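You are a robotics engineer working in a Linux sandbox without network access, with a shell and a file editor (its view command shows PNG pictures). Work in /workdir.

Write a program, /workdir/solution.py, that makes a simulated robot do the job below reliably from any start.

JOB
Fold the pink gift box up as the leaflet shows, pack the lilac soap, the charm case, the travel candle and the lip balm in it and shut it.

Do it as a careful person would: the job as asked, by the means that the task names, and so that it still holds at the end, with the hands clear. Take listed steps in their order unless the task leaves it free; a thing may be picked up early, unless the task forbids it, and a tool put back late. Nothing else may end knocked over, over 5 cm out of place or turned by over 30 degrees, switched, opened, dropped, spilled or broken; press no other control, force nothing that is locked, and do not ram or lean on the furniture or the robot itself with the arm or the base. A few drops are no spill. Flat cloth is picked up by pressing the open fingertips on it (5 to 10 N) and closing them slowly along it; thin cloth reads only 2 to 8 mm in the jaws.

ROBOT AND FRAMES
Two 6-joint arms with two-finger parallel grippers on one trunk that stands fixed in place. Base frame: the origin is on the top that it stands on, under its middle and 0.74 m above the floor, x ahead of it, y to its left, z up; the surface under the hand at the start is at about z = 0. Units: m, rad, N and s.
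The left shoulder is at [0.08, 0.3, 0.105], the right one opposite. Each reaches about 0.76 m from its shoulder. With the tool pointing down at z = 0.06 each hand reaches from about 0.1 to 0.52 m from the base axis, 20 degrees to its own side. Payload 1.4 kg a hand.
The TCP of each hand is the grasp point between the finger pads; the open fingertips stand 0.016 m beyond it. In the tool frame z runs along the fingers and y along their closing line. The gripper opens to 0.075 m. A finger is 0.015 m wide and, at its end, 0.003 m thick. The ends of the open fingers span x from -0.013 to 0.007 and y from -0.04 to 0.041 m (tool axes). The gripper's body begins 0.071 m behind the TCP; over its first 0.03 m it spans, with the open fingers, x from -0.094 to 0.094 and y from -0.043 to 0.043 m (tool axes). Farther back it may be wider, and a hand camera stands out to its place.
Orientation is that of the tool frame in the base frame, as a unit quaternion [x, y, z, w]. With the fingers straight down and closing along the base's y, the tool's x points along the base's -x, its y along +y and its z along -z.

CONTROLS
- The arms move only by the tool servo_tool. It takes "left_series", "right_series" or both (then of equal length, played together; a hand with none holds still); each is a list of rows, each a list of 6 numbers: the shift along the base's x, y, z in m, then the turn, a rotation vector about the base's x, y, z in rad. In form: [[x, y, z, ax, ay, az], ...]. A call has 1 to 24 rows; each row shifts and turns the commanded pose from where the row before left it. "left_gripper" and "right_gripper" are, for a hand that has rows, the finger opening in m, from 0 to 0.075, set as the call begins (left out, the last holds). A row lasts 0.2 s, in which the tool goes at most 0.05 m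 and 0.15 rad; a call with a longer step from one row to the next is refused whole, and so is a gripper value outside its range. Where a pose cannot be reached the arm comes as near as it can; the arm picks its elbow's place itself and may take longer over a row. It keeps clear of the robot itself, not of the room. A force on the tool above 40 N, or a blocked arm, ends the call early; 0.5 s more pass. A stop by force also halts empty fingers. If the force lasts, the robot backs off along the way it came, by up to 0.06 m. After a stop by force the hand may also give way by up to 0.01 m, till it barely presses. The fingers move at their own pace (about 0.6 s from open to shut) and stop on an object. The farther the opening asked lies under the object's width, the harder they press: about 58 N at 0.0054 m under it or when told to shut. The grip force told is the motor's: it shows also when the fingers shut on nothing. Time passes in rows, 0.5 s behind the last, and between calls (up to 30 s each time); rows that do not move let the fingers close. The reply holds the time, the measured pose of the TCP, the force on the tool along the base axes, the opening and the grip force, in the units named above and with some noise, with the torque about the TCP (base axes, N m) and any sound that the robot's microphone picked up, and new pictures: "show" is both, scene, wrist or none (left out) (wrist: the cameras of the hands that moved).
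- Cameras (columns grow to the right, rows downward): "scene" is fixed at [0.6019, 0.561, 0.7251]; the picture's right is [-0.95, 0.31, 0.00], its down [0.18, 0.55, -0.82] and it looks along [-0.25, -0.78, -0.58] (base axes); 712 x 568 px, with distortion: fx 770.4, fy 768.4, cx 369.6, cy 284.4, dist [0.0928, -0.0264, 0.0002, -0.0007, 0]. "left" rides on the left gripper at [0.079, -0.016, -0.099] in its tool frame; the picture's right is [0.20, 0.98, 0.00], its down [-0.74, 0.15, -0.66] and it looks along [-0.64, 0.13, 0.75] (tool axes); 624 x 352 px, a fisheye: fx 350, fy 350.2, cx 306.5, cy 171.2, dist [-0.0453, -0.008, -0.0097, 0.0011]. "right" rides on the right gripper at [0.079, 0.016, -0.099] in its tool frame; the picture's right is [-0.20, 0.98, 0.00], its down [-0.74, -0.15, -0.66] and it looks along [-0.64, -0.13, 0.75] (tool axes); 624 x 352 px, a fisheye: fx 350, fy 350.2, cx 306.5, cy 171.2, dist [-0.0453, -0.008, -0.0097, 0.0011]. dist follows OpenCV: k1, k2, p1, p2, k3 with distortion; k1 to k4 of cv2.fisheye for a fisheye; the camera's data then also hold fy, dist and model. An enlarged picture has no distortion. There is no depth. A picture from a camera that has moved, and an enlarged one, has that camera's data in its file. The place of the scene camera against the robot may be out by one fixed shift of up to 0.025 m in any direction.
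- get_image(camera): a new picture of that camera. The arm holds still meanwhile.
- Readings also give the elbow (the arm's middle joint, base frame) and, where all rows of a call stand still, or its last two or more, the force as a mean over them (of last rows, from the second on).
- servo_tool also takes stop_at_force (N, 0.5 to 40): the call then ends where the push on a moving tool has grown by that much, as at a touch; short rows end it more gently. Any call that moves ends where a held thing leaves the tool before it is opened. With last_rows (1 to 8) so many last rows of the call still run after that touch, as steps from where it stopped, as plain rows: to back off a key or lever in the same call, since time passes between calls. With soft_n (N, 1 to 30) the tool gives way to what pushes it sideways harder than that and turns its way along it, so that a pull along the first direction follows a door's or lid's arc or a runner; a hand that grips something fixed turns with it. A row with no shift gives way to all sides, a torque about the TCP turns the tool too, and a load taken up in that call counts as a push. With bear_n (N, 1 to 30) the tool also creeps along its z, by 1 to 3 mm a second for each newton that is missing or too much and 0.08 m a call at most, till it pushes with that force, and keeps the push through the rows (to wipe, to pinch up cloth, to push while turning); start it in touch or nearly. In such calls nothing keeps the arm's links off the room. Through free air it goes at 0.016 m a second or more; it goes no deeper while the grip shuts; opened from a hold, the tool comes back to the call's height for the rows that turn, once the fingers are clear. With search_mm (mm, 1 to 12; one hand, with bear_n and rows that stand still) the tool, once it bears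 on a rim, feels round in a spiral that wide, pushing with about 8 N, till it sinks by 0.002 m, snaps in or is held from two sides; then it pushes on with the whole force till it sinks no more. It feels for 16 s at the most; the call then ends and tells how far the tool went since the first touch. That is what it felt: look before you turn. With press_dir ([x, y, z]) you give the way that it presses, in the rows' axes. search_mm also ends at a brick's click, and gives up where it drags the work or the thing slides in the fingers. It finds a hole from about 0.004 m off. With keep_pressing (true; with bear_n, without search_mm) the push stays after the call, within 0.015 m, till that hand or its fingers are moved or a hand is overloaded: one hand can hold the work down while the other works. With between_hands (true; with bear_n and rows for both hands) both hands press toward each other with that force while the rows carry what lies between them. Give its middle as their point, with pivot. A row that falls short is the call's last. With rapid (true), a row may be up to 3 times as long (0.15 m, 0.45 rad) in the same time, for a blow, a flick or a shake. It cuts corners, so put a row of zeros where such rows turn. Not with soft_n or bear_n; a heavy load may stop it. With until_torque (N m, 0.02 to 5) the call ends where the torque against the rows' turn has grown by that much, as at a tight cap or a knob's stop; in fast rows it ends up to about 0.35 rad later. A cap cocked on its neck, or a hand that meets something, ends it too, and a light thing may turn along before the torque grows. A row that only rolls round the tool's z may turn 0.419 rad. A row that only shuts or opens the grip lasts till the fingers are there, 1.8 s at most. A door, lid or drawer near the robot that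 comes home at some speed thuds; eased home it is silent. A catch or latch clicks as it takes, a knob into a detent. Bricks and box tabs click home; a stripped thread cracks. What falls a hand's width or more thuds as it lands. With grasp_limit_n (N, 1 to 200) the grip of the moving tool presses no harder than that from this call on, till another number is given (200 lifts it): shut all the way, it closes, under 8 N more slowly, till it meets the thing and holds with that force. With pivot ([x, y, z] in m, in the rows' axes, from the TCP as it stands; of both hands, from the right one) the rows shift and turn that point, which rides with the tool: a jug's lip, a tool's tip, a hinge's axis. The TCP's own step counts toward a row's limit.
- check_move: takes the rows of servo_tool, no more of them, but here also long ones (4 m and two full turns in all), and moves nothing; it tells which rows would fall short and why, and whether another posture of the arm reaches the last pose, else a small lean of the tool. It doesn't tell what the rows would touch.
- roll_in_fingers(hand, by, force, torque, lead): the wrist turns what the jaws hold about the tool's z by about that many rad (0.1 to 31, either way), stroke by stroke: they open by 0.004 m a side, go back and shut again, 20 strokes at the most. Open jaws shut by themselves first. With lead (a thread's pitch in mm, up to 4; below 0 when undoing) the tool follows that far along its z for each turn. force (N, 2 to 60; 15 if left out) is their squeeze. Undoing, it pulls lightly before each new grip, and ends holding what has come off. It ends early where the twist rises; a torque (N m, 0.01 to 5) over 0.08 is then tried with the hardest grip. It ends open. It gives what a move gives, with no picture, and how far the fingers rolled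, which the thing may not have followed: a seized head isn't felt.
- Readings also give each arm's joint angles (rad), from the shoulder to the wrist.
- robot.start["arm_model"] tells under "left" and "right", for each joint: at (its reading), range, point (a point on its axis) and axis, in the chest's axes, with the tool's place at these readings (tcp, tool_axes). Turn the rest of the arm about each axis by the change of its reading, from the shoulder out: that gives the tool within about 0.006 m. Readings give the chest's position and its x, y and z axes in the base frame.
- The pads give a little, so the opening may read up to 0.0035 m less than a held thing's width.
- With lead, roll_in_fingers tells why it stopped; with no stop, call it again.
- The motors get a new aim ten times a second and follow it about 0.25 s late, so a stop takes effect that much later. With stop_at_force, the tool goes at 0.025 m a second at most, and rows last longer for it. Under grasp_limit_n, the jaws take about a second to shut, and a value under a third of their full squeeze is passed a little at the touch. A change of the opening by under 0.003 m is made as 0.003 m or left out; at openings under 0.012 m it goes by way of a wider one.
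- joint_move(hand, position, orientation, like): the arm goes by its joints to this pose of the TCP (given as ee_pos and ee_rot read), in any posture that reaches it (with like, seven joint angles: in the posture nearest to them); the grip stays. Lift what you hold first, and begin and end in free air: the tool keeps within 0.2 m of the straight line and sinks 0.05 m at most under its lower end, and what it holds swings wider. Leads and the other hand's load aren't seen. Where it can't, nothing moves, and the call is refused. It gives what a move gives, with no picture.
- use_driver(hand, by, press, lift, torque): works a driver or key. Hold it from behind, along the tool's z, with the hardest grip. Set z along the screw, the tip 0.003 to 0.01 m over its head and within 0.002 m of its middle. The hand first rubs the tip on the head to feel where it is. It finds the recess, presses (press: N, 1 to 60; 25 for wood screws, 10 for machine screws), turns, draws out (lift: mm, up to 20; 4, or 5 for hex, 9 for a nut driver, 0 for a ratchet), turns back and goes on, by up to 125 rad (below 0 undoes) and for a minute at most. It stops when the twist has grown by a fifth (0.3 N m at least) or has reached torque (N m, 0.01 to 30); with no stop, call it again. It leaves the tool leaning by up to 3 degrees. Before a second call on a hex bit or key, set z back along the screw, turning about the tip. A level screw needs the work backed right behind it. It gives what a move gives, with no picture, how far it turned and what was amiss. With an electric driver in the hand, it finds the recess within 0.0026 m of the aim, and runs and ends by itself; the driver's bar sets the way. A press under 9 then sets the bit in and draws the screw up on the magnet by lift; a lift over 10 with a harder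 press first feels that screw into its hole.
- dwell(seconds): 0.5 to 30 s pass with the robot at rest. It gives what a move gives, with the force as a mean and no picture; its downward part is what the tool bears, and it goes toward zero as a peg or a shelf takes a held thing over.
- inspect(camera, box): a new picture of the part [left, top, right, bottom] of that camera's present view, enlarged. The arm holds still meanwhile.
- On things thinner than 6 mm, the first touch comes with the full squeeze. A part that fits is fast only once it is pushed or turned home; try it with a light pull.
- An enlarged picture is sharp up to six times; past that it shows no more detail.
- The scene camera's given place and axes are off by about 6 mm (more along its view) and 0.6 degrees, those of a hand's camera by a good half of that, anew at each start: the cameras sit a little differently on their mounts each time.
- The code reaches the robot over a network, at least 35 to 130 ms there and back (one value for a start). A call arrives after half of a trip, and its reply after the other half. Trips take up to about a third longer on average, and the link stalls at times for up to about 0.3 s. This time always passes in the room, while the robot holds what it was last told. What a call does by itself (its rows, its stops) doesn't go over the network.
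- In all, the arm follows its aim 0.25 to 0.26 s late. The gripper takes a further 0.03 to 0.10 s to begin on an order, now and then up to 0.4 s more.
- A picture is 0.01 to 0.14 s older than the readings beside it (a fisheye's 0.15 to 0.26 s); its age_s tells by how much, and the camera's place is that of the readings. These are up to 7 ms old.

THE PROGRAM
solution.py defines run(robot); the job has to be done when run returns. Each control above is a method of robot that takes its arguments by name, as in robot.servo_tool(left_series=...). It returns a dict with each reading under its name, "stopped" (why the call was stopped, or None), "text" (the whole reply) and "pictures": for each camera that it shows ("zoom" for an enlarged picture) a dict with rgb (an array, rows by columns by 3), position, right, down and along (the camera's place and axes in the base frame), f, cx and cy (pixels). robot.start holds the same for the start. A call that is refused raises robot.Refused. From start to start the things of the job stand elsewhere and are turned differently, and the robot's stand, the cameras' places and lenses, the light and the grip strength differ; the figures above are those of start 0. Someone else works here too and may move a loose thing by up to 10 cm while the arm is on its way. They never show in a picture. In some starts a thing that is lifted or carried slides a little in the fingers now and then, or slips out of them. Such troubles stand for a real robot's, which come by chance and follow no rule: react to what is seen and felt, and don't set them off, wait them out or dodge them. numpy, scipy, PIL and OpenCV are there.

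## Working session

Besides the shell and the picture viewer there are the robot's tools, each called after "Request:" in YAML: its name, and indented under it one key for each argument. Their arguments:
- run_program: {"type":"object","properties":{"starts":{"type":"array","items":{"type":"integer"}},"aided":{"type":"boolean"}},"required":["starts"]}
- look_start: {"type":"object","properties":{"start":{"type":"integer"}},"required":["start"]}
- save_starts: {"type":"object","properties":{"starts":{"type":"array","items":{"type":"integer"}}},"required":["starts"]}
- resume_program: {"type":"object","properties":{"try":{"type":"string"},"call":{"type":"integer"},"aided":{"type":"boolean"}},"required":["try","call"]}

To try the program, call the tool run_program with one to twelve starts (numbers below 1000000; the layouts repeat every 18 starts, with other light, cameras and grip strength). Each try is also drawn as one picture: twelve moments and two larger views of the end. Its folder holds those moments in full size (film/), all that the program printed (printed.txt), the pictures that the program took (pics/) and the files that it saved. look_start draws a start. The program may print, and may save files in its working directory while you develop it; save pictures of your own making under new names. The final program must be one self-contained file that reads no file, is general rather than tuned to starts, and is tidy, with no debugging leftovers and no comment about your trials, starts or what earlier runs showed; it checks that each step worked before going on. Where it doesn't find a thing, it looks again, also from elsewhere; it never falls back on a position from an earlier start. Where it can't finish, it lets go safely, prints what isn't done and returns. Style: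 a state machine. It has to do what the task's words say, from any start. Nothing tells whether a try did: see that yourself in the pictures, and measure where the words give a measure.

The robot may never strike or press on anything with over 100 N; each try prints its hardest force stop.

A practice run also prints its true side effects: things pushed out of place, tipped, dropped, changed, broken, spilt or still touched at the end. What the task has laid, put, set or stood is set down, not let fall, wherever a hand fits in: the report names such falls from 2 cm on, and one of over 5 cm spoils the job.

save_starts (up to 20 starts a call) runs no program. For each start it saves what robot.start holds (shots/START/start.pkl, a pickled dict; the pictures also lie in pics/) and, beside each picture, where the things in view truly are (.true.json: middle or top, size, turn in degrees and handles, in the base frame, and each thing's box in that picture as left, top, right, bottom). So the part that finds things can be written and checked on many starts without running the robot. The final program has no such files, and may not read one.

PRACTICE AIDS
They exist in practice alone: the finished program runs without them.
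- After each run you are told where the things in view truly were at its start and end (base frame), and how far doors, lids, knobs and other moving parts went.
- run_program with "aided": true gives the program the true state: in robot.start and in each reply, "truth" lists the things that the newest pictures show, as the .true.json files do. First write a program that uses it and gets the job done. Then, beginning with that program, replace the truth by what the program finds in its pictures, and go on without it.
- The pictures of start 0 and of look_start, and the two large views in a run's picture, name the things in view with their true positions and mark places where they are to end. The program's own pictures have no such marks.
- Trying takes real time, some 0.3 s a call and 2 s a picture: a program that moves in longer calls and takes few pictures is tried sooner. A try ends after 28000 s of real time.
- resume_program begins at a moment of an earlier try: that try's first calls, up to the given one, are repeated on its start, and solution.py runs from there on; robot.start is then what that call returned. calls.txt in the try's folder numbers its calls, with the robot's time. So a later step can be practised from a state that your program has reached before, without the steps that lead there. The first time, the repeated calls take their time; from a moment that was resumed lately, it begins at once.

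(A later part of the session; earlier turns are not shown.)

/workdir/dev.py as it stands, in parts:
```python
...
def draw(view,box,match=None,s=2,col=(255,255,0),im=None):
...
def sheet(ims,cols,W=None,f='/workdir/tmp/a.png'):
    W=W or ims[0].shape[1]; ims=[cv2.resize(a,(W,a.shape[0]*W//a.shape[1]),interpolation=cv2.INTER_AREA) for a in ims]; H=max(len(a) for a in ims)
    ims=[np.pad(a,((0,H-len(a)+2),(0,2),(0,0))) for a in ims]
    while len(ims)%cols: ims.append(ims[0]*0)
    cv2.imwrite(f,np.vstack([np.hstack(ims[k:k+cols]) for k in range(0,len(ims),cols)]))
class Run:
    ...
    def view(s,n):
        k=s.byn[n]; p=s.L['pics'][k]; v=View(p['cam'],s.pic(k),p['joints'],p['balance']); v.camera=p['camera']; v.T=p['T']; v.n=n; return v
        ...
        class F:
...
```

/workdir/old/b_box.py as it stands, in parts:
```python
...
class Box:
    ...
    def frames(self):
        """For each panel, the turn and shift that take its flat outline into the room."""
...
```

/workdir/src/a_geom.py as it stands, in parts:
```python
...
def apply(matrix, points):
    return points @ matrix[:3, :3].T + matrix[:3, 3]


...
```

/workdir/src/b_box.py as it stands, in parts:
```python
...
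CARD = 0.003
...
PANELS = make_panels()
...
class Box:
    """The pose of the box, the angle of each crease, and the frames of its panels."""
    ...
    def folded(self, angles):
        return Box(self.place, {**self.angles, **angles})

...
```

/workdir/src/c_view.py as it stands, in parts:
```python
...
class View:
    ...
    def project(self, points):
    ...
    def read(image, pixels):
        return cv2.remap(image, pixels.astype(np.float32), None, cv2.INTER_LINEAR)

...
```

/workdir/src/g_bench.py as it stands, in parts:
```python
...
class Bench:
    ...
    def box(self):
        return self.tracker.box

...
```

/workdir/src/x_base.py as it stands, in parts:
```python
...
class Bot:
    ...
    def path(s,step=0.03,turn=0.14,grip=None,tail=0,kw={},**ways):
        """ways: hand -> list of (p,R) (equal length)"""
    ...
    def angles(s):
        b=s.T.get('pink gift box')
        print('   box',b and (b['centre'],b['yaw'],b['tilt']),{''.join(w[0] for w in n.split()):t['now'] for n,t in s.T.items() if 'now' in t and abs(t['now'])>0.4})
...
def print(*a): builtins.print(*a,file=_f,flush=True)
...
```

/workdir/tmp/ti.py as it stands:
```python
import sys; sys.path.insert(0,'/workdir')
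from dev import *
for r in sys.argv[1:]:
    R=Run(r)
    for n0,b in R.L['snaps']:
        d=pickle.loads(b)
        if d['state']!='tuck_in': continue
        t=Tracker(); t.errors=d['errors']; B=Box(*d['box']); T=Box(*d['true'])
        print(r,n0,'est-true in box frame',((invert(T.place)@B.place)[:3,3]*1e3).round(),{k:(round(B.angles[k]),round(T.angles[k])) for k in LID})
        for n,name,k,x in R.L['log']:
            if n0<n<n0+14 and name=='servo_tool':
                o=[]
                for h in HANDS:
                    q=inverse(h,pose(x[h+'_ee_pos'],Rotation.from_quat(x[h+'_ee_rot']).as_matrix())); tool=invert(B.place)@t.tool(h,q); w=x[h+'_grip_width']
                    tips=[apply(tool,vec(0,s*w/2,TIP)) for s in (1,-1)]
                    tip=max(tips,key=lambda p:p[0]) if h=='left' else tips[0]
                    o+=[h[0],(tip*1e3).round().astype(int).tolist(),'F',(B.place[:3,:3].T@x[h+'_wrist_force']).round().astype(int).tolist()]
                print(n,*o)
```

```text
truly, at the start (base frame, m): pink gift box middle [0.21, -0.174, 0.002], turned 74.0 degrees; lilac soap middle [0.015, -0.502, 0.013], turned 179.0 degrees; pink gift box inside top [0.208, -0.174, 0.003], turned 74.0 degrees; charm case middle [0.175, -0.439, 0.015], turned 86.0 degrees; travel candle middle [0.161, 0.044, 0.014], turned 121.0 degrees; lip balm middle [0.087, 0.093, 0.012], turned 171.0 degrees; pink gift box inner wall middle [0.342, -0.213, 0.002], turned to 0.0 degrees (shut 90.0, open 0.0); pink gift box wall top middle [0.318, -0.206, 0.002], turned to -0.0 degrees (shut 90.0, open 0.0); pink gift box left front ear middle [0.264, -0.308, 0.002], turned to -0.0 degrees (shut 90.0, open 0.0); pink gift box front wall middle [0.294, -0.199, 0.002], turned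 to -0.0 degrees (shut 90.0, open 0.0); pink gift box right front ear middle [0.328, -0.092, 0.002], turned to -0.0 degrees (shut 90.0, open 0.0); pink gift box left side middle [0.178, -0.283, 0.002], turned to 0.0 degrees (shut 90.0, open 0.0); pink gift box right side middle [0.242, -0.066, 0.002], turned to 0.0 degrees (shut 90.0, open 0.0); pink gift box left back ear middle [0.094, -0.258, 0.002], turned to 0.0 degrees (shut 90.0, open 0.0); pink gift box back wall middle [0.125, -0.149, 0.002], turned to -0.0 degrees (shut 90.0, open 0.0); pink gift box right back ear middle [0.158, -0.041, 0.002], turned to 0.0 degrees (shut 90.0, open 0.0)
truly, at the end (base frame, m): pink gift box inside top [0.273, 0.089, 0.003], turned -176.0 degrees; pink gift box lid middle [0.274, 0.083, 0.044], turned to 93.1 degrees (shut 90.0, open 0.0); pink gift box wall top middle [0.268, 0.154, 0.045], turned to 85.9 degrees (shut 90.0, open 0.0); pink gift box left lid wing middle [0.359, 0.092, 0.028], turned to 95.3 degrees (shut 90.0, open 0.0); pink gift box left side middle [0.365, 0.097, 0.023], turned to 89.1 degrees (shut 90.0, open 0.0); pink gift box left back ear middle [0.345, 0.032, 0.023], turned to 89.4 degrees (shut 90.0, open 0.0); pink gift box back wall middle [0.278, 0.023, 0.023], turned to 87.1 degrees (shut 90.0, open 0.0); pink gift box lid flap middle [0.269, 0.146, 0.027], turned to 84.7 degrees (shut 90.0, open 0.0); pink gift box inner wall middle [0.269, 0.15, 0.024], turned to 94.7 degrees (shut 90.0, open 0.0); pink gift box front wall middle [0.268, 0.157, 0.023], turned to 89.4 degrees (shut 90.0, open 0.0); pink gift box right side middle [0.181, 0.084, 0.023], turned to 89.1 degrees (shut 90.0, open 0.0)
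truly, parts that move: pink gift box inner wall turns from 90 (shut) to 0 (open) degrees: 0 at the start, 0 to 111.7 on the way, 94.7 at the end; pink gift box wall top turns from 90 (shut) to 0 (open) degrees: -0 at the start, -0 to 88.9 on the way, 85.9 at the end; pink gift box left front ear turns from 90 (shut) to 0 (open) degrees: -0 at the start, -1.4 to 164.8 on the way, 89.5 at the end; pink gift box front wall turns from 90 (shut) to 0 (open) degrees: -0 at the start, -0.2 to 90.7 on the way, 89.4 at the end; pink gift box right front ear turns from 90 (shut) to 0 (open) degrees: -0 at the start, -1.3 to 133.2 on the way, 89.5 at the end; pink gift box left side turns from 90 (shut) to 0 (open) degrees: 0 at the start, 0 to 135.9 on the way, 89.1 at the end; pink gift box right side turns from 90 (shut) to 0 (open) degrees: 0 at the start, 0 to 136.3 on the way, 89.1 at the end; pink gift box left back ear turns from 90 (shut) to 0 (open) degrees: 0 at the start, -1.4 to 165.2 on the way, 89.4 at the end

start 17: the program ran to its end; ended at 978 s after 585 calls; force stops 1, the hardest at 40 N; side effects: none; picture: runs/077_start17/film.png
truly, at the start (base frame, m): pink gift box middle [0.227, -0.205, 0.002], turned 65.0 degrees; lilac soap middle [0.377, -0.372, 0.013], turned 162.0 degrees; pink gift box inside top [0.225, -0.204, 0.003], turned 65.0 degrees; charm case middle [0.239, -0.512, 0.015], turned 81.0 degrees; travel candle middle [0.271, 0.016, 0.014], turned -14.0 degrees; lip balm middle [0.378, -0.047, 0.012], turned 121.0 degrees; pink gift box inner wall middle [0.351, -0.264, 0.002], turned to 0.0 degrees (shut 90.0, open 0.0); pink gift box wall top middle [0.329, -0.254, 0.002], turned to -0.0 degrees (shut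 90.0, open 0.0); pink gift box front wall middle [0.306, -0.243, 0.002], turned to -0.0 degrees (shut 90.0, open 0.0); pink gift box left front ear middle [0.259, -0.346, 0.002], turned to -0.0 degrees (shut 90.0, open 0.0); pink gift box right front ear middle [0.357, -0.142, 0.002], turned to -0.0 degrees (shut 90.0, open 0.0); pink gift box left side middle [0.178, -0.307, 0.002], turned to 0.0 degrees (shut 90.0, open 0.0); pink gift box right side middle [0.275, -0.103, 0.002], turned to 0.0 degrees (shut 90.0, open 0.0); pink gift box back wall middle [0.147, -0.167, 0.002], turned to -0.0 degrees (shut 90.0, open 0.0); pink gift box left back ear middle [0.099, -0.269, 0.002], turned to 0.0 degrees (shut 90.0, open 0.0); pink gift box right back ear middle [0.196, -0.065, 0.002], turned to 0.0 degrees (shut 90.0, open 0.0)
truly, at the end (base frame, m): pink gift box middle [0.283, 0.09, 0.002], turned -174.0 degrees; pink gift box inside top [0.283, 0.088, 0.003], turned -174.0 degrees; pink gift box lid middle [0.284, 0.083, 0.044], turned to 93.4 degrees (shut 90.0, open 0.0); pink gift box wall top middle [0.276, 0.153, 0.045], turned to 89.8 degrees (shut 90.0, open 0.0); pink gift box left lid wing middle [0.37, 0.095, 0.028], turned to 88.4 degrees (shut 90.0, open 0.0); pink gift box back wall middle [0.29, 0.023, 0.023], turned to 87.0 degrees (shut 90.0, open 0.0); pink gift box left back ear middle [0.357, 0.034, 0.023], turned to 89.3 degrees (shut 90.0, open 0.0); pink gift box lid flap middle [0.277, 0.146, 0.026], turned to 84.5 degrees (shut 90.0, open 0.0); pink gift box left side middle [0.374, 0.1, 0.023], turned to 89.2 degrees (shut 90.0, open 0.0); pink gift box inner wall middle [0.277, 0.15, 0.023], turned to 90.8 degrees (shut 90.0, open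 0.0); pink gift box front wall middle [0.276, 0.157, 0.023], turned to 89.4 degrees (shut 90.0, open 0.0); pink gift box right side middle [0.192, 0.081, 0.023], turned to 89.2 degrees (shut 90.0, open 0.0)
truly, parts that move: pink gift box inner wall turns from 90 (shut) to 0 (open) degrees: 0 at the start, 0 to 111.1 on the way, 90.8 at the end; pink gift box wall top turns from 90 (shut) to 0 (open) degrees: -0 at the start, -0 to 98.6 on the way, 89.8 at the end; pink gift box front wall turns from 90 (shut) to 0 (open) degrees: -0 at the start, -0.3 to 91.7 on the way, 89.4 at the end; pink gift box left front ear turns from 90 (shut) to 0 (open) degrees: -0 at the start, -1.4 to 165.6 on the way, 89.5 at the end; pink gift box right front ear turns from 90 (shut) to 0 (open) degrees: -0 at the start, -1.4 to 132.1 on the way, 89.5 at the end; pink gift box left side turns from 90 (shut) to 0 (open) degrees: 0 at the start, 0 to 136 on the way, 89.2 at the end; pink gift box right side turns from 90 (shut) to 0 (open) degrees: 0 at the start, 0 to 136.2 on the way, 89.2 at the end; pink gift box back wall turns from 90 (shut) to 0 (open) degrees: -0 at the start, -1.3 to 90.6 on the way, 87 at the end

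start 54: the program ran to its end; ended at 904 s after 519 calls; force stops 0; side effects: none; picture: runs/077_start54/film.png
truly, at the start (base frame, m): pink gift box middle [0.261, -0.298, 0.002], turned 85.0 degrees; lilac soap middle [0.399, -0.546, 0.013], turned 122.0 degrees; pink gift box inside top [0.26, -0.298, 0.003], turned 85.0 degrees; charm case middle [0.178, -0.55, 0.015], turned 152.0 degrees; travel candle middle [0.12, -0.053, 0.014], turned -34.0 degrees; lip balm middle [0.407, -0.005, 0.012], turned -84.0 degrees; pink gift box inner wall middle [0.399, -0.309, 0.002], turned to 0.0 degrees (shut 90.0, open 0.0); pink gift box wall top middle [0.374, -0.307, 0.002], turned to -0.0 degrees (shut 90.0, open 0.0); pink gift box front wall middle [0.349, -0.305, 0.002], turned to -0.0 degrees (shut 90.0, open 0.0); pink gift box right front ear middle [0.361, -0.193, 0.002], turned to -0.0 degrees (shut 90.0, open 0.0); pink gift box left front ear middle [0.342, -0.418, 0.002], turned to -0.0 degrees (shut 90.0, open 0.0); pink gift box right side middle [0.271, -0.185, 0.002], turned to 0.0 degrees (shut 90.0, open 0.0); pink gift box left side middle [0.252, -0.411, 0.002], turned to 0.0 degrees (shut 90.0, open 0.0); pink gift box back wall middle [0.173, -0.291, 0.002], turned to -0.0 degrees (shut 90.0, open 0.0); pink gift box right back ear middle [0.183, -0.178, 0.002], turned to 0.0 degrees (shut 90.0, open 0.0); pink gift box left back ear middle [0.165, -0.403, 0.002], turned to 0.0 degrees (shut 90.0, open 0.0)
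truly, at the end (base frame, m): pink gift box middle [0.269, 0.091, 0.002], turned -176.0 degrees; pink gift box inside top [0.269, 0.089, 0.003], turned -176.0 degrees; pink gift box lid middle [0.27, 0.084, 0.044], turned to 93.1 degrees (shut 90.0, open 0.0); pink gift box wall top middle [0.265, 0.154, 0.045], turned to 85.6 degrees (shut 90.0, open 0.0); pink gift box left lid wing middle [0.357, 0.093, 0.028], turned to 87.4 degrees (shut 90.0, open 0.0); pink gift box left back ear middle [0.341, 0.032, 0.023], turned to 89.3 degrees (shut 90.0, open 0.0); pink gift box left side middle [0.361, 0.097, 0.023], turned to 89.3 degrees (shut 90.0, open 0.0); pink gift box back wall middle [0.274, 0.023, 0.023], turned to 87.0 degrees (shut 90.0, open 0.0); pink gift box lid flap middle [0.265, 0.147, 0.027], turned to 84.8 degrees (shut 90.0, open 0.0); pink gift box inner wall middle [0.265, 0.151, 0.024], turned to 95.0 degrees (shut 90.0, open 0.0); pink gift box left front ear middle [0.329, 0.159, 0.023], turned to 89.5 degrees (shut 90.0, open 0.0); pink gift box front wall middle [0.264, 0.158, 0.023], turned to 89.4 degrees (shut 90.0, open 0.0); pink gift box right lid wing middle [0.182, 0.08, 0.028], turned to 87.3 degrees (shut 90.0, open 0.0); pink gift box right side middle [0.177, 0.085, 0.023], turned to 89.1 degrees (shut 90.0, open 0.0)
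truly, parts that move: pink gift box inner wall turns from 90 (shut) to 0 (open) degrees: 0 at the start, 0 to 114.6 on the way, 95 at the end; pink gift box wall top turns from 90 (shut) to 0 (open) degrees: -0 at the start, -0 to 88.4 on the way, 85.6 at the end; pink gift box front wall turns from 90 (shut) to 0 (open) degrees: -0 at the start, -0.1 to 90.7 on the way, 89.4 at the end; pink gift box right front ear turns from 90 (shut) to 0 (open) degrees: -0 at the start, -1.3 to 133.6 on the way, 89.5 at the end; pink gift box left front ear turns from 90 (shut) to 0 (open) degrees: -0 at the start, -1.3 to 160.3 on the way, 89.5 at the end; pink gift box right side turns from 90 (shut) to 0 (open) degrees: 0 at the start, 0 to 136.6 on the way, 89.1 at the end; pink gift box left side turns from 90 (shut) to 0 (open) degrees: 0 at the start, 0 to 136.2 on the way, 89.3 at the end; pink gift box back wall turns from 90 (shut) to 0 (open) degrees: -0 at the start, -1.2 to 90.6 on the way, 87 at the end
```

```bash
cd /workdir; ./out 077 '*' 'TROUBLE|CRASH' | cut -c1-160; for s in 22 40 58 94; do echo "-- $s"; ./out 077 $s | grep -m1 -A2 '== check_front' | head -1|cut -c1-130;  ./out 077 $s | grep -m1 -A11 '== raise_lid' | cut -c1-120; done; ./out 077 40 | tail -4 | cut -c1-130
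```

```text
#### 077_start10
#### 077_start17
!! TROUBLE stopped in row 2 (right hand): the force on the tool passed its limit at 40 N (the readings are from after the stop); the commanded pose is now the m
#### 077_start20
!! TROUBLE stopped in row 2 (left hand): the force on the tool passed its limit at 40 N (the readings are from after the stop); the commanded pose is now the me
!! TROUBLE stopped in row 10 (left hand): the held thing left the tool; the commanded pose is now the measured one ['pack', 'carry', 'carry', 'ferry', 'play']
!! TROUBLE stopped in row 2 (left hand): the force on the tool passed its limit at 40 N (the readings are from after the stop); the commanded pose is now the me
!! TROUBLE an arm fell short of its path ['press_home', 'look', 'pose_arms', 'play']
#### 077_start22
!! TROUBLE stopped in row 2 (right hand): the force on the tool passed its limit at 40 N (the readings are from after the stop); the commanded pose is now the m
!! TROUBLE the lip balm is not where it was seen ['clear_table', 'park', 'carry', 'carry', 'hover']
!! TROUBLE the lid is not over the box ['tuck_in']
!! TROUBLE the box is not to be seen ['recover', 'recover', 'look', 'glance']
!! TROUBLE the jaws do not hold the side+ panel ['raise_lid', 'shift_box', 'take', 'clamp', 'check_grips']
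!! TROUBLE the box is not to be seen ['recover', 'recover', 'look', 'glance']
!! TROUBLE the box is not to be seen ['recover', 'recover', 'look', 'glance']
#### 077_start38
!! TROUBLE stopped in row 2 (left hand): the force on the tool passed its limit at 40 N (the readings are from after the stop); the commanded pose is now the me
!! TROUBLE an arm fell short of its path ['press_home', 'look', 'pose_arms', 'play']
#### 077_start40
!! TROUBLE the lip balm is not where it was seen ['clear_table', 'park', 'carry', 'carry', 'hover']
!! TROUBLE an arm fell short of its path ['press_home', 'look', 'pose_arms', 'play']
#### 077_start54
#### 077_start56
!! TROUBLE an arm fell short of its path ['press_home', 'look', 'pose_arms', 'play']
#### 077_start58
!! TROUBLE the lid is not over the box ['tuck_in']
!! TROUBLE the lid is not over the box ['tuck_in']
!! TROUBLE the box is not to be seen ['recover', 'recover', 'look', 'glance']
!! TROUBLE the box is not to be seen ['check_lid', 'look', 'glance']
!! TROUBLE the jaws do not hold the base panel ['raise_lid', 'take', 'clamp', 'check_grips']
#### 077_start74
!! TROUBLE an arm fell short of its path ['press_home', 'look', 'pose_arms', 'play']
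#### 077_start94
!! TROUBLE the lip balm is not where it was seen ['clear_table', 'park', 'carry', 'carry', 'hover']
!! TROUBLE the lip balm is not where it was seen ['clear_table', 'park', 'carry', 'carry', 'hover']
!! TROUBLE the lip balm is not where it was seen ['clear_table', 'park', 'carry', 'carry', 'hover']
-- 22
== check_front 521 t832 (198,-129,2) h59 fr=89 to=84 in=95 s+89 fe+90 be+86 s-89 fe-90 be-86
== raise_lid 855 t1372 (245,-76,2) h119 ba=17 tu=42 be+86 w+90 be-86 w-91
  . look 864 r q0.60 -7 +3 +1.1
  . look 875 l q0.45 -4 +4 +0.6
== tuck_in 875 t1407 (247,-78,2) h119 ba=91 li=59 tu=38 be+90 w+90 be-86 w-91
  . look 895 lr q0.51 -6 +2 +1.0
== check_lid 895 t1432 (238,-65,2) h120 ba=49 li=39 tu=60 be+87 w+90 be-88 w-90
== raise_lid 895 t1432 (238,-65,2) h120 ba=49 li=39 tu=60 be+87 w+90 be-88 w-90
  . look 903 r q0.35 -7 +2 +1.0 tu 69/60
  . look 912 l q0.48 -2 +4 +0.8 to 86/76 tu 69/59
== tuck_in 912 t1466 (249,-81,2) h119 ba=90 li=63 tu=59 be+90 w+90 be-86 w-90
  . look 932 lr q0.59 -5 +3 +1.0 to 86/76
== check_lid 932 t1493 (240,-70,2) h120 ba=51 li=39 tu=63 be+87 w+90 be-88 w-90
-- 40
== check_front 513 t811 (200,-131,2) h58 fr=89 to=84 in=95 s+89 fe+90 be+86 s-89 fe-90 be-78
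== raise_lid 777 t1253 (250,-75,2) h119 ba=3 li=16 tu=38 be+86 w+90 be-79 w-90
  . look 785 r q0.64 -7 +4 +1.3
  . look 796 l q0.36 -3 +3 +0.7 ba 92/37 li 50/114 be+ 87/160 w+ 90/114 w- 90/103
== tuck_in 796 t1287 (254,-76,2) h123 ba=37 li=114 tu=38 be+160 w+114 be-79 w-103
  . look 815 lr q0.26 +4 -9 +1.0 ba 35/17 tu 65/38 be- 81/99
== check_lid 815 t1312 (225,-39,2) h121 ba=17 li=65 tu=38 be+92 w+90 be-99 w-90
== raise_lid 815 t1312 (225,-39,2) h121 ba=17 li=65 tu=38 be+92 w+90 be-99 w-90
  . look 831 lr q0.22 +9 -22 +1.6 ba 31/17 tu 63/38 be- 81/99
  . look 832 lr q0.34 -3 +2 +0.8 li 54/64 tu 63/38 be- 85/99
== raise_lid 832 t1344 (245,-53,2) h120 ba=17 li=64 tu=38 be+92 w+90 be-99 w-90
  . look 840 r q0.39 -4 +2 +1.4 tu 63/38 be- 85/99
  . look 849 l q0.29 +54 +40 +0.5 to 86/76 li 61/73 tu 63/38 be- 85/98
-- 58
== check_front 478 t716 (194,-134,2) h58 fr=89 to=84 in=95 s+89 fe+90 be+86 s-89 fe-90 be-85
== raise_lid 746 t1146 (249,-67,2) h118 ba=16 tu=42 be+86 w+90 be-85 w-90
  . look 755 r q0.64 -7 +5 +1.6
  >> 757 the left forearm leant on something, up to 4 N
  . look 766 l q0.44 -7 +2 +1.7
== tuck_in 766 t1179 (249,-75,2) h119 ba=91 li=61 tu=37 be+90 w+90 be-85 w-90
  . look 786 lr q0.46 -6 +2 +1.1
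== check_lid 786 t1204 (240,-62,2) h120 ba=50 li=40 tu=68 be+86 w+90 be-88 w-90
== raise_lid 786 t1204 (240,-62,2) h120 ba=50 li=40 tu=68 be+86 w+90 be-88 w-90
  . look 794 r q0.46 -7 +4 +1.5
  . look 803 l q0.34 +52 +37 +0.9
== tuck_in 803 t1236 (246,-76,2) h119 ba=90 li=64 tu=67 be+90 w+90 be-87 w-90
== recover 803 t1236 (246,-76,2) h119 ba=90 li=64 tu=67 be+90 w+90 be-87 w-90
-- 94
== check_front 566 t839 (197,-131,2) h58 fr=89 to=86 in=93 s+89 fe+90 be+86 s-89 fe-90 be-85
== raise_lid 825 t1249 (247,-71,2) h119 ba=19 tu=42 be+86 w+89 be-85 w-90
  . look 834 r q0.58 -8 +2 +0.7
  . look 845 l q0.44 -5 +1 +1.4
== tuck_in 845 t1283 (251,-78,2) h119 ba=91 li=61 tu=34 be+90 w+89 be-85 w-90
  . look 865 lr q0.47 -6 +1 +0.7
== check_lid 865 t1307 (241,-62,2) h119 ba=49 li=39 tu=59 be+86 w+89 be-88 w-90
== raise_lid 865 t1307 (241,-62,2) h119 ba=49 li=39 tu=59 be+86 w+89 be-88 w-90
  . look 873 r q0.32 -7 +2 +1.0
  . look 882 l q0.48 -6 +1 +0.7
== tuck_in 882 t1340 (248,-76,2) h120 ba=90 li=64 tu=58 be+90 w+89 be-87 w-90
  . look 902 lr q0.48 -6 +1 +0.8
== check_lid 902 t1364 (239,-65,2) h119 ba=51 li=40 tu=63 be+86 w+89 be-88 w-90
   875  (253,-62,2) h133 ba=83 li=73 tu=20 be+89 w+88 be-89 w-89 | w 19.8 74.9 F [0, 1, -1] [2, 0, 1]
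  . look 881 lr q0.38 -6 +1 +1.8 li 104/69 tu 86/20
== check_lid 881 t1432 (253,-62,2) h133 ba=83 li=69 tu=20 be+89 w+88 be-89 w-89
== END done 881 t1432 (253,-62,2) h133 ba=83 li=69 tu=20 be+89 w+88 be-89 w-89
```

```bash
cd /workdir && sed -i "s/^        for n,name,k,x in R.L\['log'\]:/        for n,name,k,x in R.L['log']:/" tmp/ti.py && echo "        break" >> tmp/ti.py && python3 tmp/ti.py 077_start22 077_start94 077_start56 077_start10; ./out 077 '*' 'leant' | cut -c1-100 | head -20
```

```text
077_start22 875 est-true in box frame [ 5.  1. -0.] {'back': (92, 91), 'lid': (63, 59), 'tuck': (39, 38)}
876 l [68, 3, 72] F [1, 0, 3] r [2, 8, 82] F [-1, 1, 0]
877 l [68, 3, 72] F [2, 0, 1] r [-72, 1, 30] F [0, 0, 0]
878 l [66, 3, 65] F [1, 0, 1] r [-69, 3, 30] F [-3, 0, -1]
879 l [47, 3, 70] F [3, 0, 2] r [-67, 5, 30] F [-4, 0, 0]
880 l [42, 4, 72] F [2, 0, 3] r [-67, 5, 30] F [-5, -1, 0]
881 l [33, 4, 67] F [1, 1, 0] r [-63, 6, 30] F [-2, 0, 0]
882 l [18, 6, 70] F [2, -2, 1] r [-62, 8, 31] F [-3, 0, 0]
883 l [5, 7, 78] F [1, 0, 7] r [-66, 5, 30] F [-2, -1, -2]
884 l [5, 8, 81] F [-1, -1, 8] r [-67, 4, 30] F [0, 0, 0]
885 l [7, 9, 80] F [-2, -1, 7] r [-67, 4, 30] F [-1, -1, 0]
886 l [4, 9, 79] F [-4, 0, 10] r [-68, 4, 29] F [-1, -1, -1]
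887 l [-3, 8, 83] F [0, -1, 3] r [-68, 4, 29] F [-1, 0, -2]
888 l [2, 7, 130] F [0, 1, -1] r [-68, 2, 31] F [-1, -1, -1]
077_start94 845 est-true in box frame [ 3.  4. -0.] {'back': (91, 91), 'lid': (66, 61), 'tuck': (40, 34)}
846 l [69, 2, 71] F [1, 1, 3] r [4, 7, 81] F [0, 2, -1]
847 l [69, 2, 70] F [1, 0, 2] r [-72, 2, 30] F [-4, -1, -2]
848 l [67, 2, 65] F [1, 0, 1] r [-70, 4, 29] F [-4, 1, -1]
849 l [46, 3, 73] F [2, 0, 2] r [-69, 4, 30] F [-6, 0, -1]
850 l [42, 3, 73] F [3, 0, 1] r [-69, 4, 30] F [-5, 1, 0]
851 l [35, 5, 67] F [2, -2, -1] r [-62, 9, 31] F [-1, -2, -1]
852 l [19, 6, 70] F [3, 0, 1] r [-62, 8, 31] F [-3, 0, -1]
853 l [7, 7, 78] F [4, -1, 5] r [-65, 7, 29] F [-4, 0, -2]
854 l [7, 8, 81] F [-1, 2, 6] r [-66, 6, 29] F [0, 0, -2]
855 l [8, 9, 81] F [-5, 2, 9] r [-66, 6, 29] F [0, 0, 0]
856 l [7, 10, 79] F [-3, 0, 11] r [-67, 6, 28] F [-2, 0, -2]
857 l [5, 8, 126] F [0, 0, 1] r [-67, 6, 28] F [0, 0, 0]
858 l [6, 9, 128] F [1, 0, -2] r [-68, 3, 30] F [0, 0, -1]
077_start56 788 est-true in box frame [-3. -4. -0.] {'back': (90, 91), 'lid': (64, 63), 'tuck': (37, 40)}
789 l [67, 2, 76] F [1, 1, 2] r [5, 12, 81] F [0, 1, 1]
790 l [67, 2, 76] F [0, 1, 2] r [-71, 3, 30] F [-3, -1, -1]
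791 l [67, 2, 66] F [2, 0, 1] r [-69, 3, 30] F [-4, -1, -1]
792 l [57, 3, 64] F [4, 0, 2] r [-70, 1, 30] F [-7, -1, -1]
793 l [55, 3, 60] F [6, 0, 3] r [-70, 1, 30] F [-7, -1, -1]
794 l [57, 2, 45] F [8, 0, 1] r [-70, 2, 30] F [-5, -1, 0]
795 l [57, 2, 44] F [7, 1, 0] r [-70, 2, 30] F [-3, 0, 0]
796 l [57, 1, 49] F [7, 0, 1] r [-70, 2, 30] F [-1, 0, -1]
797 l [61, 1, 53] F [1, 0, 1] r [-69, 4, 30] F [0, 1, 0]
798 l [63, 1, 53] F [0, 0, 1] r [-69, 4, 30] F [0, 0, 0]
799 l [66, 1, 45] F [-3, -1, 5] r [-69, 4, 30] F [1, 0, 0]
800 l [67, 1, 87] F [1, 0, -1] r [-69, 4, 30] F [1, 0, -1]
801 l [66, 2, 87] F [0, 0, -1] r [-69, 6, 28] F [-1, 0, 0]
077_start10 571 est-true in box frame [-1. -3.  0.] {'back': (91, 91), 'lid': (53, 55), 'tuck': (43, 43)}
572 l [59, 2, 97] F [2, 0, 2] r [-5, 7, 83] F [-1, 1, 1]
573 l [59, 2, 97] F [2, 0, 1] r [-73, 9, 30] F [-1, 1, 1]
574 l [60, 2, 76] F [1, -1, 2] r [-71, 9, 31] F [-1, 0, -1]
575 l [51, 2, 73] F [4, 0, 2] r [-71, 9, 32] F [-5, 1, 0]
576 l [52, 2, 63] F [3, 0, 3] r [-71, 9, 32] F [-2, 1, 1]
577 l [53, 2, 50] F [6, 0, 1] r [-71, 9, 32] F [-3, 1, 0]
578 l [52, 3, 47] F [5, 0, 1] r [-71, 9, 32] F [-3, 1, -1]
579 l [53, 3, 50] F [4, 3, 2] r [-71, 8, 31] F [-2, 0, 0]
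580 l [56, 2, 53] F [0, 2, 2] r [-71, 8, 31] F [-1, -1, 0]
581 l [67, 1, 51] F [-3, -1, 3] r [-71, 8, 31] F [-1, 1, 1]
582 l [70, 1, 45] F [-3, -1, 4] r [-71, 8, 31] F [0, 0, 0]
583 l [72, 6, 89] F [0, 1, -1] r [-71, 8, 31] F [0, 0, 0]
584 l [72, 6, 89] F [-1, 0, -1] r [-72, 11, 31] F [1, 0, 1]
#### 077_start10
#### 077_start17
#### 077_start20
#### 077_start22
#### 077_start38
#### 077_start40
#### 077_start54
#### 077_start56
  >> 779 the right forearm leant on something, up to 7 N
  >> 780 the right forearm leant on something, up to 6 N
#### 077_start58
  >> 757 the left forearm leant on something, up to 4 N
#### 077_start74
#### 077_start94
```

```bash
cd /workdir && python3 - <<'EOF'
from dev import *
ims=[]
for r,n in (('077_start22',875),('077_start94',845),('077_start10',571),('077_start40',796)):
    R=Run(r); l=[l for l in R.L['looks'] if l['n']==n][0]; v=R.view(n); ims.append(draw(v,Box(*l['found']),s=2))
sheet(ims,2,W=900)
EOF
./out 077 40 | grep -E '== (fold_tuck|fold_wing|crease|pack)' | cut -c1-130; ./out 077 22 | grep -E '== (fold_tuck|fold_wing|crease|pack)' | cut -c1-130 | head -9
```

```text
== fold_tuck 513 t811 (200,-131,2) h58 fr=89 to=84 in=95 s+89 fe+90 be+86 s-89 fe-90 be-78
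== fold_tuck 528 t839 (366,-382,2) h-58 fr=89 to=84 in=95 s+89 fe+90 be+86 s-89 fe-90 be-78
== fold_tuck 553 t886 (345,-260,2) h-42 li=20 tu=38 be+86 be-79
== fold_wing 553 t886 (345,-260,2) h-42 li=20 tu=38 be+86 be-79
== fold_wing 568 t913 (275,-466,2) h-149 ba=4 li=18 tu=38 be+86 be-79
== fold_wing 583 t941 (265,-465,2) h-149 ba=4 li=17 tu=38 be+86 be-79 w-66
== fold_wing 597 t965 (339,-472,2) h90 ba=4 li=16 tu=38 be+86 be-79 w-66
== fold_wing 609 t985 (340,-466,2) h89 ba=4 li=15 tu=38 be+86 w+67 be-79 w-66
== crease_wings 609 t985 (340,-466,2) h89 ba=4 li=15 tu=38 be+86 w+67 be-79 w-66
== crease_wings 623 t1010 (160,-71,2) h141 ba=3 li=15 tu=38 be+86 w+67 be-79 w-66
== crease_wings 634 t1026 (162,-67,2) h147 ba=4 li=15 tu=38 be+86 w+90 be-79 w-90
== pack 634 t1026 (162,-67,2) h147 ba=4 li=15 tu=38 be+86 w+90 be-79 w-90
== pack 649 t1053 (251,-76,2) h119 ba=3 li=15 tu=38 be+86 w+90 be-79 w-90
== pack 676 t1096 (251,-76,2) h120 ba=4 li=15 tu=38 be+86 w+90 be-79 w-90
== pack 702 t1138 (251,-76,2) h120 ba=4 li=15 tu=38 be+86 w+90 be-79 w-90
== pack 729 t1182 (251,-76,2) h119 ba=3 li=15 tu=38 be+86 w+90 be-79 w-90
== pack 753 t1213 (251,-76,2) h120 ba=3 li=16 tu=38 be+86 w+90 be-79 w-90
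== pack 777 t1253 (250,-75,2) h119 ba=3 li=16 tu=38 be+86 w+90 be-79 w-90
== fold_tuck 521 t832 (198,-129,2) h59 fr=89 to=84 in=95 s+89 fe+90 be+86 s-89 fe-90 be-86
== fold_tuck 536 t859 (360,-381,2) h-58 fr=89 to=84 in=95 s+89 fe+90 be+86 s-89 fe-90 be-86
== fold_tuck 562 t907 (345,-258,2) h-43 ba=18 tu=43 be+86 be-86
== fold_wing 562 t907 (345,-258,2) h-43 ba=18 tu=43 be+86 be-86
== fold_wing 577 t935 (273,-461,2) h-149 ba=17 tu=43 be+86 be-86
== fold_wing 592 t964 (268,-460,2) h-149 ba=16 tu=42 be+86 be-86 w-68
== fold_wing 605 t987 (340,-477,2) h89 ba=16 tu=42 be+86 be-86 w-68
== fold_wing 617 t1007 (345,-471,2) h89 ba=16 tu=42 be+86 w+67 be-86 w-68
== crease_wings 617 t1007 (345,-471,2) h89 ba=16 tu=42 be+86 w+67 be-86 w-68
```

View /workdir/tmp/a.png

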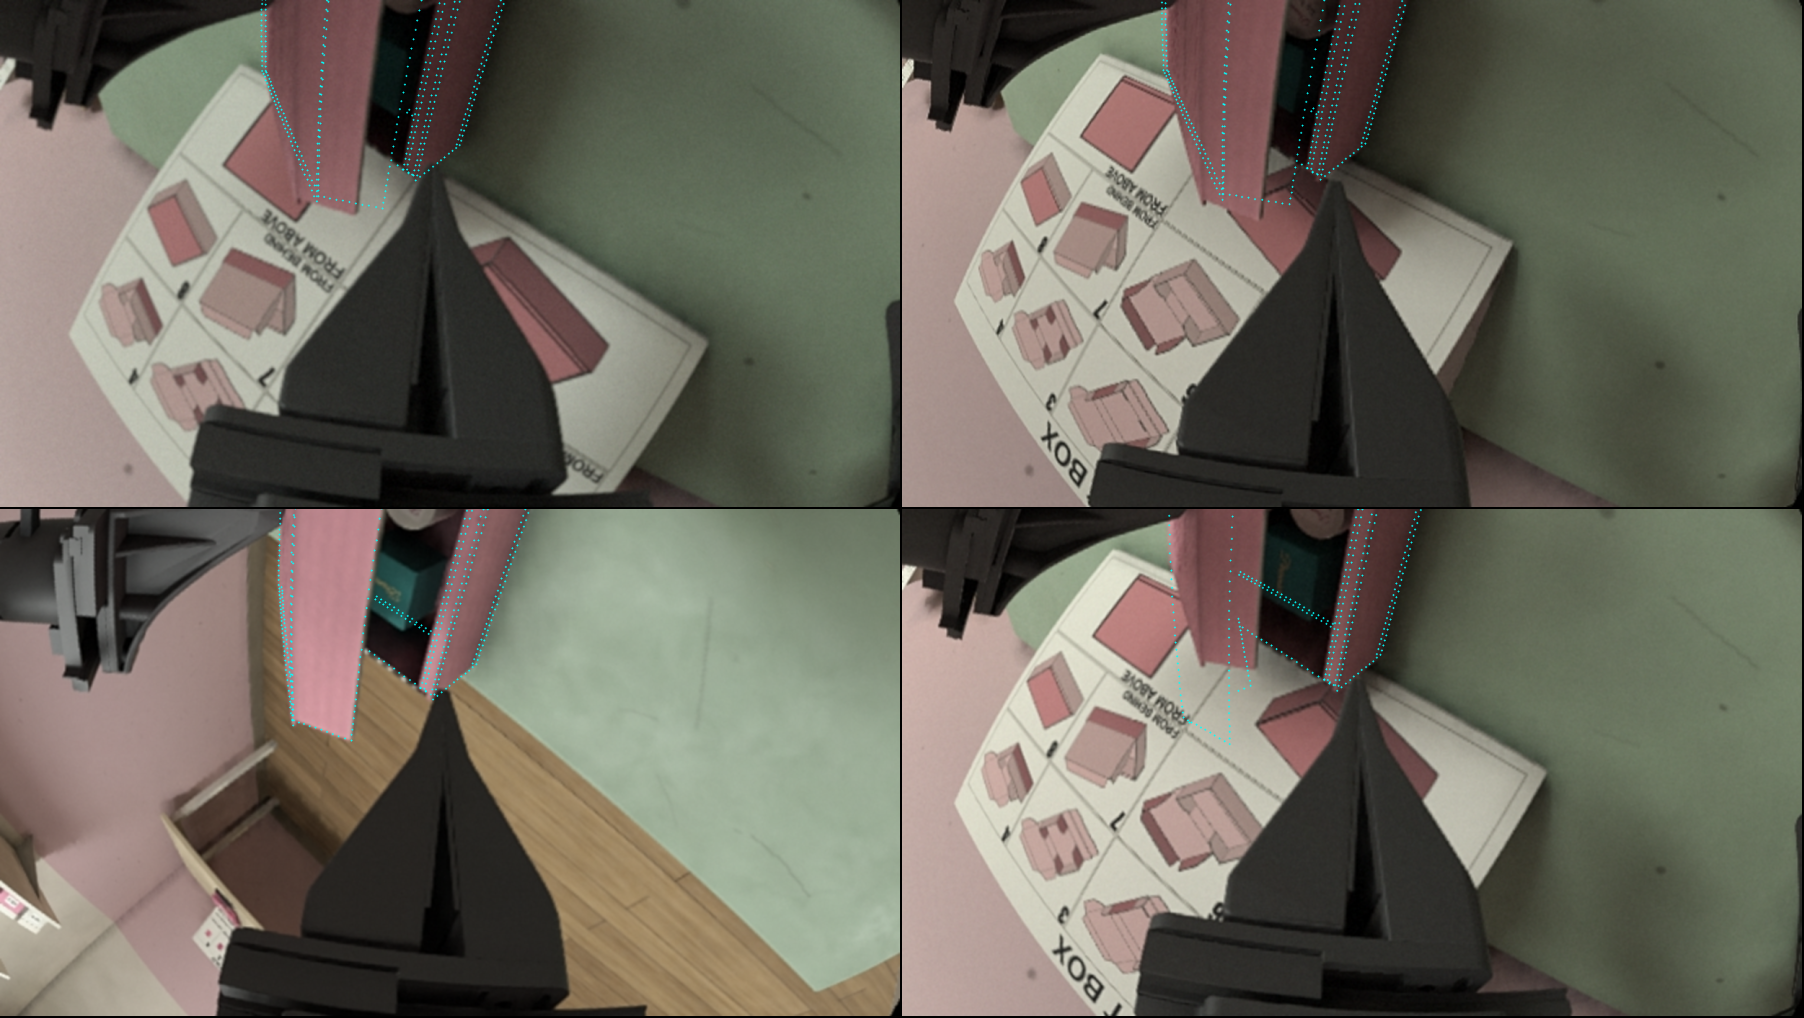

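```bash
cd /workdir && grep -n '"tuck"' src/b_box.py; grep -n "def read" -A8 src/c_view.py; cat > tmp/ld.py <<'EOF'
import sys; sys.path.insert(0,'/workdir')
from dev import *
END=PANELS['tuck'].outline[:,0].min(); print(END)
def contrast(view,box):
    edge=np.linspace((END,-0.05,-CARD/2),(END,0.05,-CARD/2),25)
    inner,outer=(view.read(view.light,view.project(apply(box.frames['tuck'],edge+way*X))) for way in (0.002,-0.002))
    return np.sum((inner-outer)/(inner+outer+20))
o=[]
for d in sorted(glob.glob('runs/068_*')+glob.glob('runs/07*')):
    try: R=Run(d[5:]+'/')
    except Exception: continue
    if R.d.split('/')[-1]!=d[5:]: continue
    k=0
    for l in R.L['looks']:
        if l['state']=='raise_lid' and len(l['pics'])==1 and l['guess'][1]['back']>80 and l['true'] and k<2:
            k+=1; T=Box(*l['true']); F=Box(*l['found']); v=R.view(l['n'])
            G=F.folded({'back':91,'tuck':np.clip(l['guess'][1]['tuck'],42,65)}); c,a=max((contrast(v,G.folded({'lid':a})),a) for a in np.arange(42,68,.5)); G=G.folded({'lid':a})
            s=lambda b:b.angles['back']+b.angles['lid']-88
            o.append('%s %.0f:%+.0f,%+.0f(%.0f)'%(d[6:].replace('_start','.'),s(T),s(F)-s(T),s(G)-s(T),c))
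print(' | '.join(o))
EOF
python3 tmp/ld.py; ./out 077 40 | grep -A2 -E '== (fold_ear)' | grep -v '^--' | cut -c1-130
```

```text
42:        "tuck": Panel("lid", (-232.3, 0), (-1, 0), across(-232.3, -267, 82, 70), [1, 2, 3]),
65:    def read(image, pixels):
66-        return cv2.remap(image, pixels.astype(np.float32), None, cv2.INTER_LINEAR)
67-
68-    def astride(self, box, gap):
69-        """For each rim point, the step that passes its edge by `gap` as the camera sees it."""
70-        points, outward, normal = box.rim()
71-        step = np.cross(points - self.eye, np.cross(outward, normal))
72-        return points, step * (gap * np.sign(np.sum(step * outward, 1)) / norm(step, axis=1))[:, None]
73-
-0.267
== fold_ear 328 t500 (331,-540,2) h-86 s+68 s-69
  . look 342 lr q0.77 +2 +4 +0.7
== fold_ear 342 t529 (331,-548,2) h-91 s+68 s-69 be-87
  . look 355 lr q0.79 +2 +4 +0.7
== fold_ear 355 t553 (331,-543,2) h-90 s+68 s-69 fe-79 be-86
  . look 369 lr q0.53 +2 +5 +0.6
== fold_ear 369 t576 (371,-446,2) h35 s+68 s-69 fe-78 be-86
  . look 382 lr q0.52 +1 +5 +0.7
== fold_ear 382 t599 (379,-438,2) h32 s+67 be+87 s-69 fe-78 be-86
  . look 395 lr q0.54 +1 +4 +0.6
== fold_ear 395 t624 (374,-442,2) h31 s+68 fe+68 be+86 s-69 fe-78 be-86
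== raise_front 395 t624 (374,-442,2) h31 s+68 fe+68 be+86 s-69 fe-78 be-86
  . look 411 lr q0.86 +1 +3 +0.9Traceback (most recent call last):
  File "/workdir/tmp/ld.py", line 17, in <module>
    G=F.folded({'back':91,'tuck':np.clip(l['guess'][1]['tuck'],42,65)}); c,a=max((contrast(v,G.folded({'lid':a})),a) for a in np.arange(42,68,.5)); G=G.folded({'lid':a})
                                                                             ~~~^^^^^^^^^^^^^^^^^^^^^^^^^^^^^^^^^^^^^^^^^^^^^^^^^^^^^^^^^^^^^^^^^^
  File "/workdir/tmp/ld.py", line 17, in <genexpr>
    G=F.folded({'back':91,'tuck':np.clip(l['guess'][1]['tuck'],42,65)}); c,a=max((contrast(v,G.folded({'lid':a})),a) for a in np.arange(42,68,.5)); G=G.folded({'lid':a})
                                                                                  ~~~~~~~~^^^^^^^^^^^^^^^^^^^^^^^
  File "/workdir/tmp/ld.py", line 6, in contrast
    inner,outer=(view.read(view.light,view.project(apply(box.frames['tuck'],edge+way*X))) for way in (0.002,-0.002))
    ^^^^^^^^^^^
  File "/workdir/tmp/ld.py", line 6, in <genexpr>
    inner,outer=(view.read(view.light,view.project(apply(box.frames['tuck'],edge+way*X))) for way in (0.002,-0.002))
                 ~~~~~~~~~^^^^^^^^^^^^^^^^^^^^^^^^^^^^^^^^^^^^^^^^^^^^^^^^^^^^^^^^^^^^^^^
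  File "/workdir/src/c_view.py", line 66, in read
    return cv2.remap(image, pixels.astype(np.float32), None, cv2.INTER_LINEAR)
           ~~~~~~~~~^^^^^^^^^^^^^^^^^^^^^^^^^^^^^^^^^^^^^^^^^^^^^^^^^^^^^^^^^^
cv2.error: OpenCV(4.12.0) /io/opencv/modules/imgproc/src/imgwarp.cpp:1821: error: (-215:Assertion failed) ((map1.type() == CV_32FC2 || map1.type() == CV_16SC2) && map2.empty()) || (map1.type() == CV_32FC1 && map2.type() == CV_32FC1) in function 'remap'
```

```bash
cd /workdir && sed -i 's/edge=np.linspace((END,-0.05,-CARD\/2),(END,0.05,-CARD\/2),25)/edge=np.linspace((END,-0.05,-CARD\/2),(END,0.05,-CARD\/2),25)[None]/' tmp/ld.py && python3 tmp/ld.py; ./out 077 40 | grep -E '== (raise_front|roll|pinch|lock|check_f)' | cut -c1-130; ./out 077 40 | grep -m1 -B4 '== fold_wing' | cut -c1-100;  for s in 20 38 56 74 58 94; do ./out 077 $s | grep -m1 '== fold_wing'| cut -c1-100; done
```

```text
-0.267
68.1 58:-0,+0(7) | 68.11 55:+2,-0(8) | 68.13 56:-0,+0(8) | 68.3 57:-0,+1(8) | 68.5 60:+1,+0(8) | 70.6 57:-0,+0(8) | 71.39 57:+0,+0(8) | 71.41 58:+1,+0(7) | 71.43 57:-0,+0(7) | 71.45 55:+0,+0(10) | 71.47 54:+37,+0(9) | 71.47 58:-2,-0(8) | 71.49 55:+0,+1(8) | 71.5 60:+0,+0(7) | 72.33 58:+0,+0(8) | 72.37 58:-0,+0(10) | 72.44 55:-0,+1(6) | 72.44 60:+0,+1(9) | 72.47 54:+1,+0(8) | 72.52 56:-1,+1(8) | 72.57 58:-0,+0(9) | 72.60 57:-0,+1(9) | 72.66 59:+0,+0(8) | 72.66 14:+43,+52(1) | 72.68 56:-0,+0(8) | 73.72 58:-0,+0(7) | 73.72 60:+0,+1(7) | 73.73 57:-0,+1(9) | 73.75 58:-0,+0(8) | 73.77 57:-1,+0(7) | 73.79 56:+0,+1(7) | 73.81 54:+1,-0(8) | 73.84 59:+0,+0(8) | 73.84 66:+0,+1(13) | 74.28 55:+0,+1(8) | 76.38 63:-8,+1(9) | 76.92 63:-7,+0(9) | 77.10 57:-0,-0(8) | 77.17 57:-0,+0(9) | 77.20 61:+0,-0(8) | 77.22 62:+5,+0(9) | 77.22 66:-1,+1(13) | 77.38 64:-1,+0(8) | 77.40 63:-9,-6(7) | 77.40 70:-10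,-3(9) | 77.54 58:+0,+0(6) | 77.56 66:+0,+0(12) | 77.58 63:-1,-1(9) | 77.58 66:+4,+1(9) | 77.74 64:-0,-0(10) | 77.94 63:+5,-1(9) | 77.94 67:-2,+0(13)
== raise_front 395 t624 (374,-442,2) h31 s+68 fe+68 be+86 s-69 fe-78 be-86
== raise_front 411 t651 (318,-345,2) h53 s+69 fe+68 be+86 s-69 fe-78 be-86
== raise_front 427 t681 (302,-269,2) h70 s+69 fe+68 be+86 s-69 fe-78 be-86
== raise_front 444 t712 (217,-171,2) h89 s+69 fe+68 be+86 s-69 fe-78 be-86
== roll_front 466 t752 (203,-127,2) h58 fr=43 s+69 fe+68 be+86 s-92 fe-88 be-86
== pinch_front 483 t774 (202,-127,2) h58 fr=90 to=70 in=38 s+88 fe+100 be+86 s-92 fe-90 be-86
== lock_front 490 t782 (202,-128,2) h59 fr=90 to=69 in=111 s+88 fe+90 be+86 s-88 fe-90 be-86
== check_front 513 t811 (200,-131,2) h58 fr=89 to=84 in=95 s+89 fe+90 be+86 s-89 fe-90 be-78
  . look 528 lr q0.87 +0 +3 +0.9
== fold_tuck 528 t839 (366,-382,2) h-58 fr=89 to=84 in=95 s+89 fe+90 be+86 s-89 fe-90 be-78
  . look 553 lr q0.84 -3 +2 +1.0 ba 14/2 li 2/20
== fold_tuck 553 t886 (345,-260,2) h-42 li=20 tu=38 be+86 be-79
== fold_wing 553 t886 (345,-260,2) h-42 li=20 tu=38 be+86 be-79
== fold_wing 532 t868 (346,-258,2) h-42 ba=18 tu=42 be+86 be-86
== fold_wing 530 t872 (340,-252,2) h-41 ba=17 tu=43 be+86 be-85
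== fold_wing 528 t878 (341,-249,2) h-41 ba=11 li=11 tu=41 be+85 be-81
== fold_wing 499 t818 (340,-251,2) h-41 ba=18 tu=43 be+86 be-84
== fold_wing 518 t788 (344,-260,2) h-43 ba=17 tu=43 be+86 be-86
== fold_wing 605 t910 (346,-257,2) h-42 ba=17 tu=42 be+86 be-86
```

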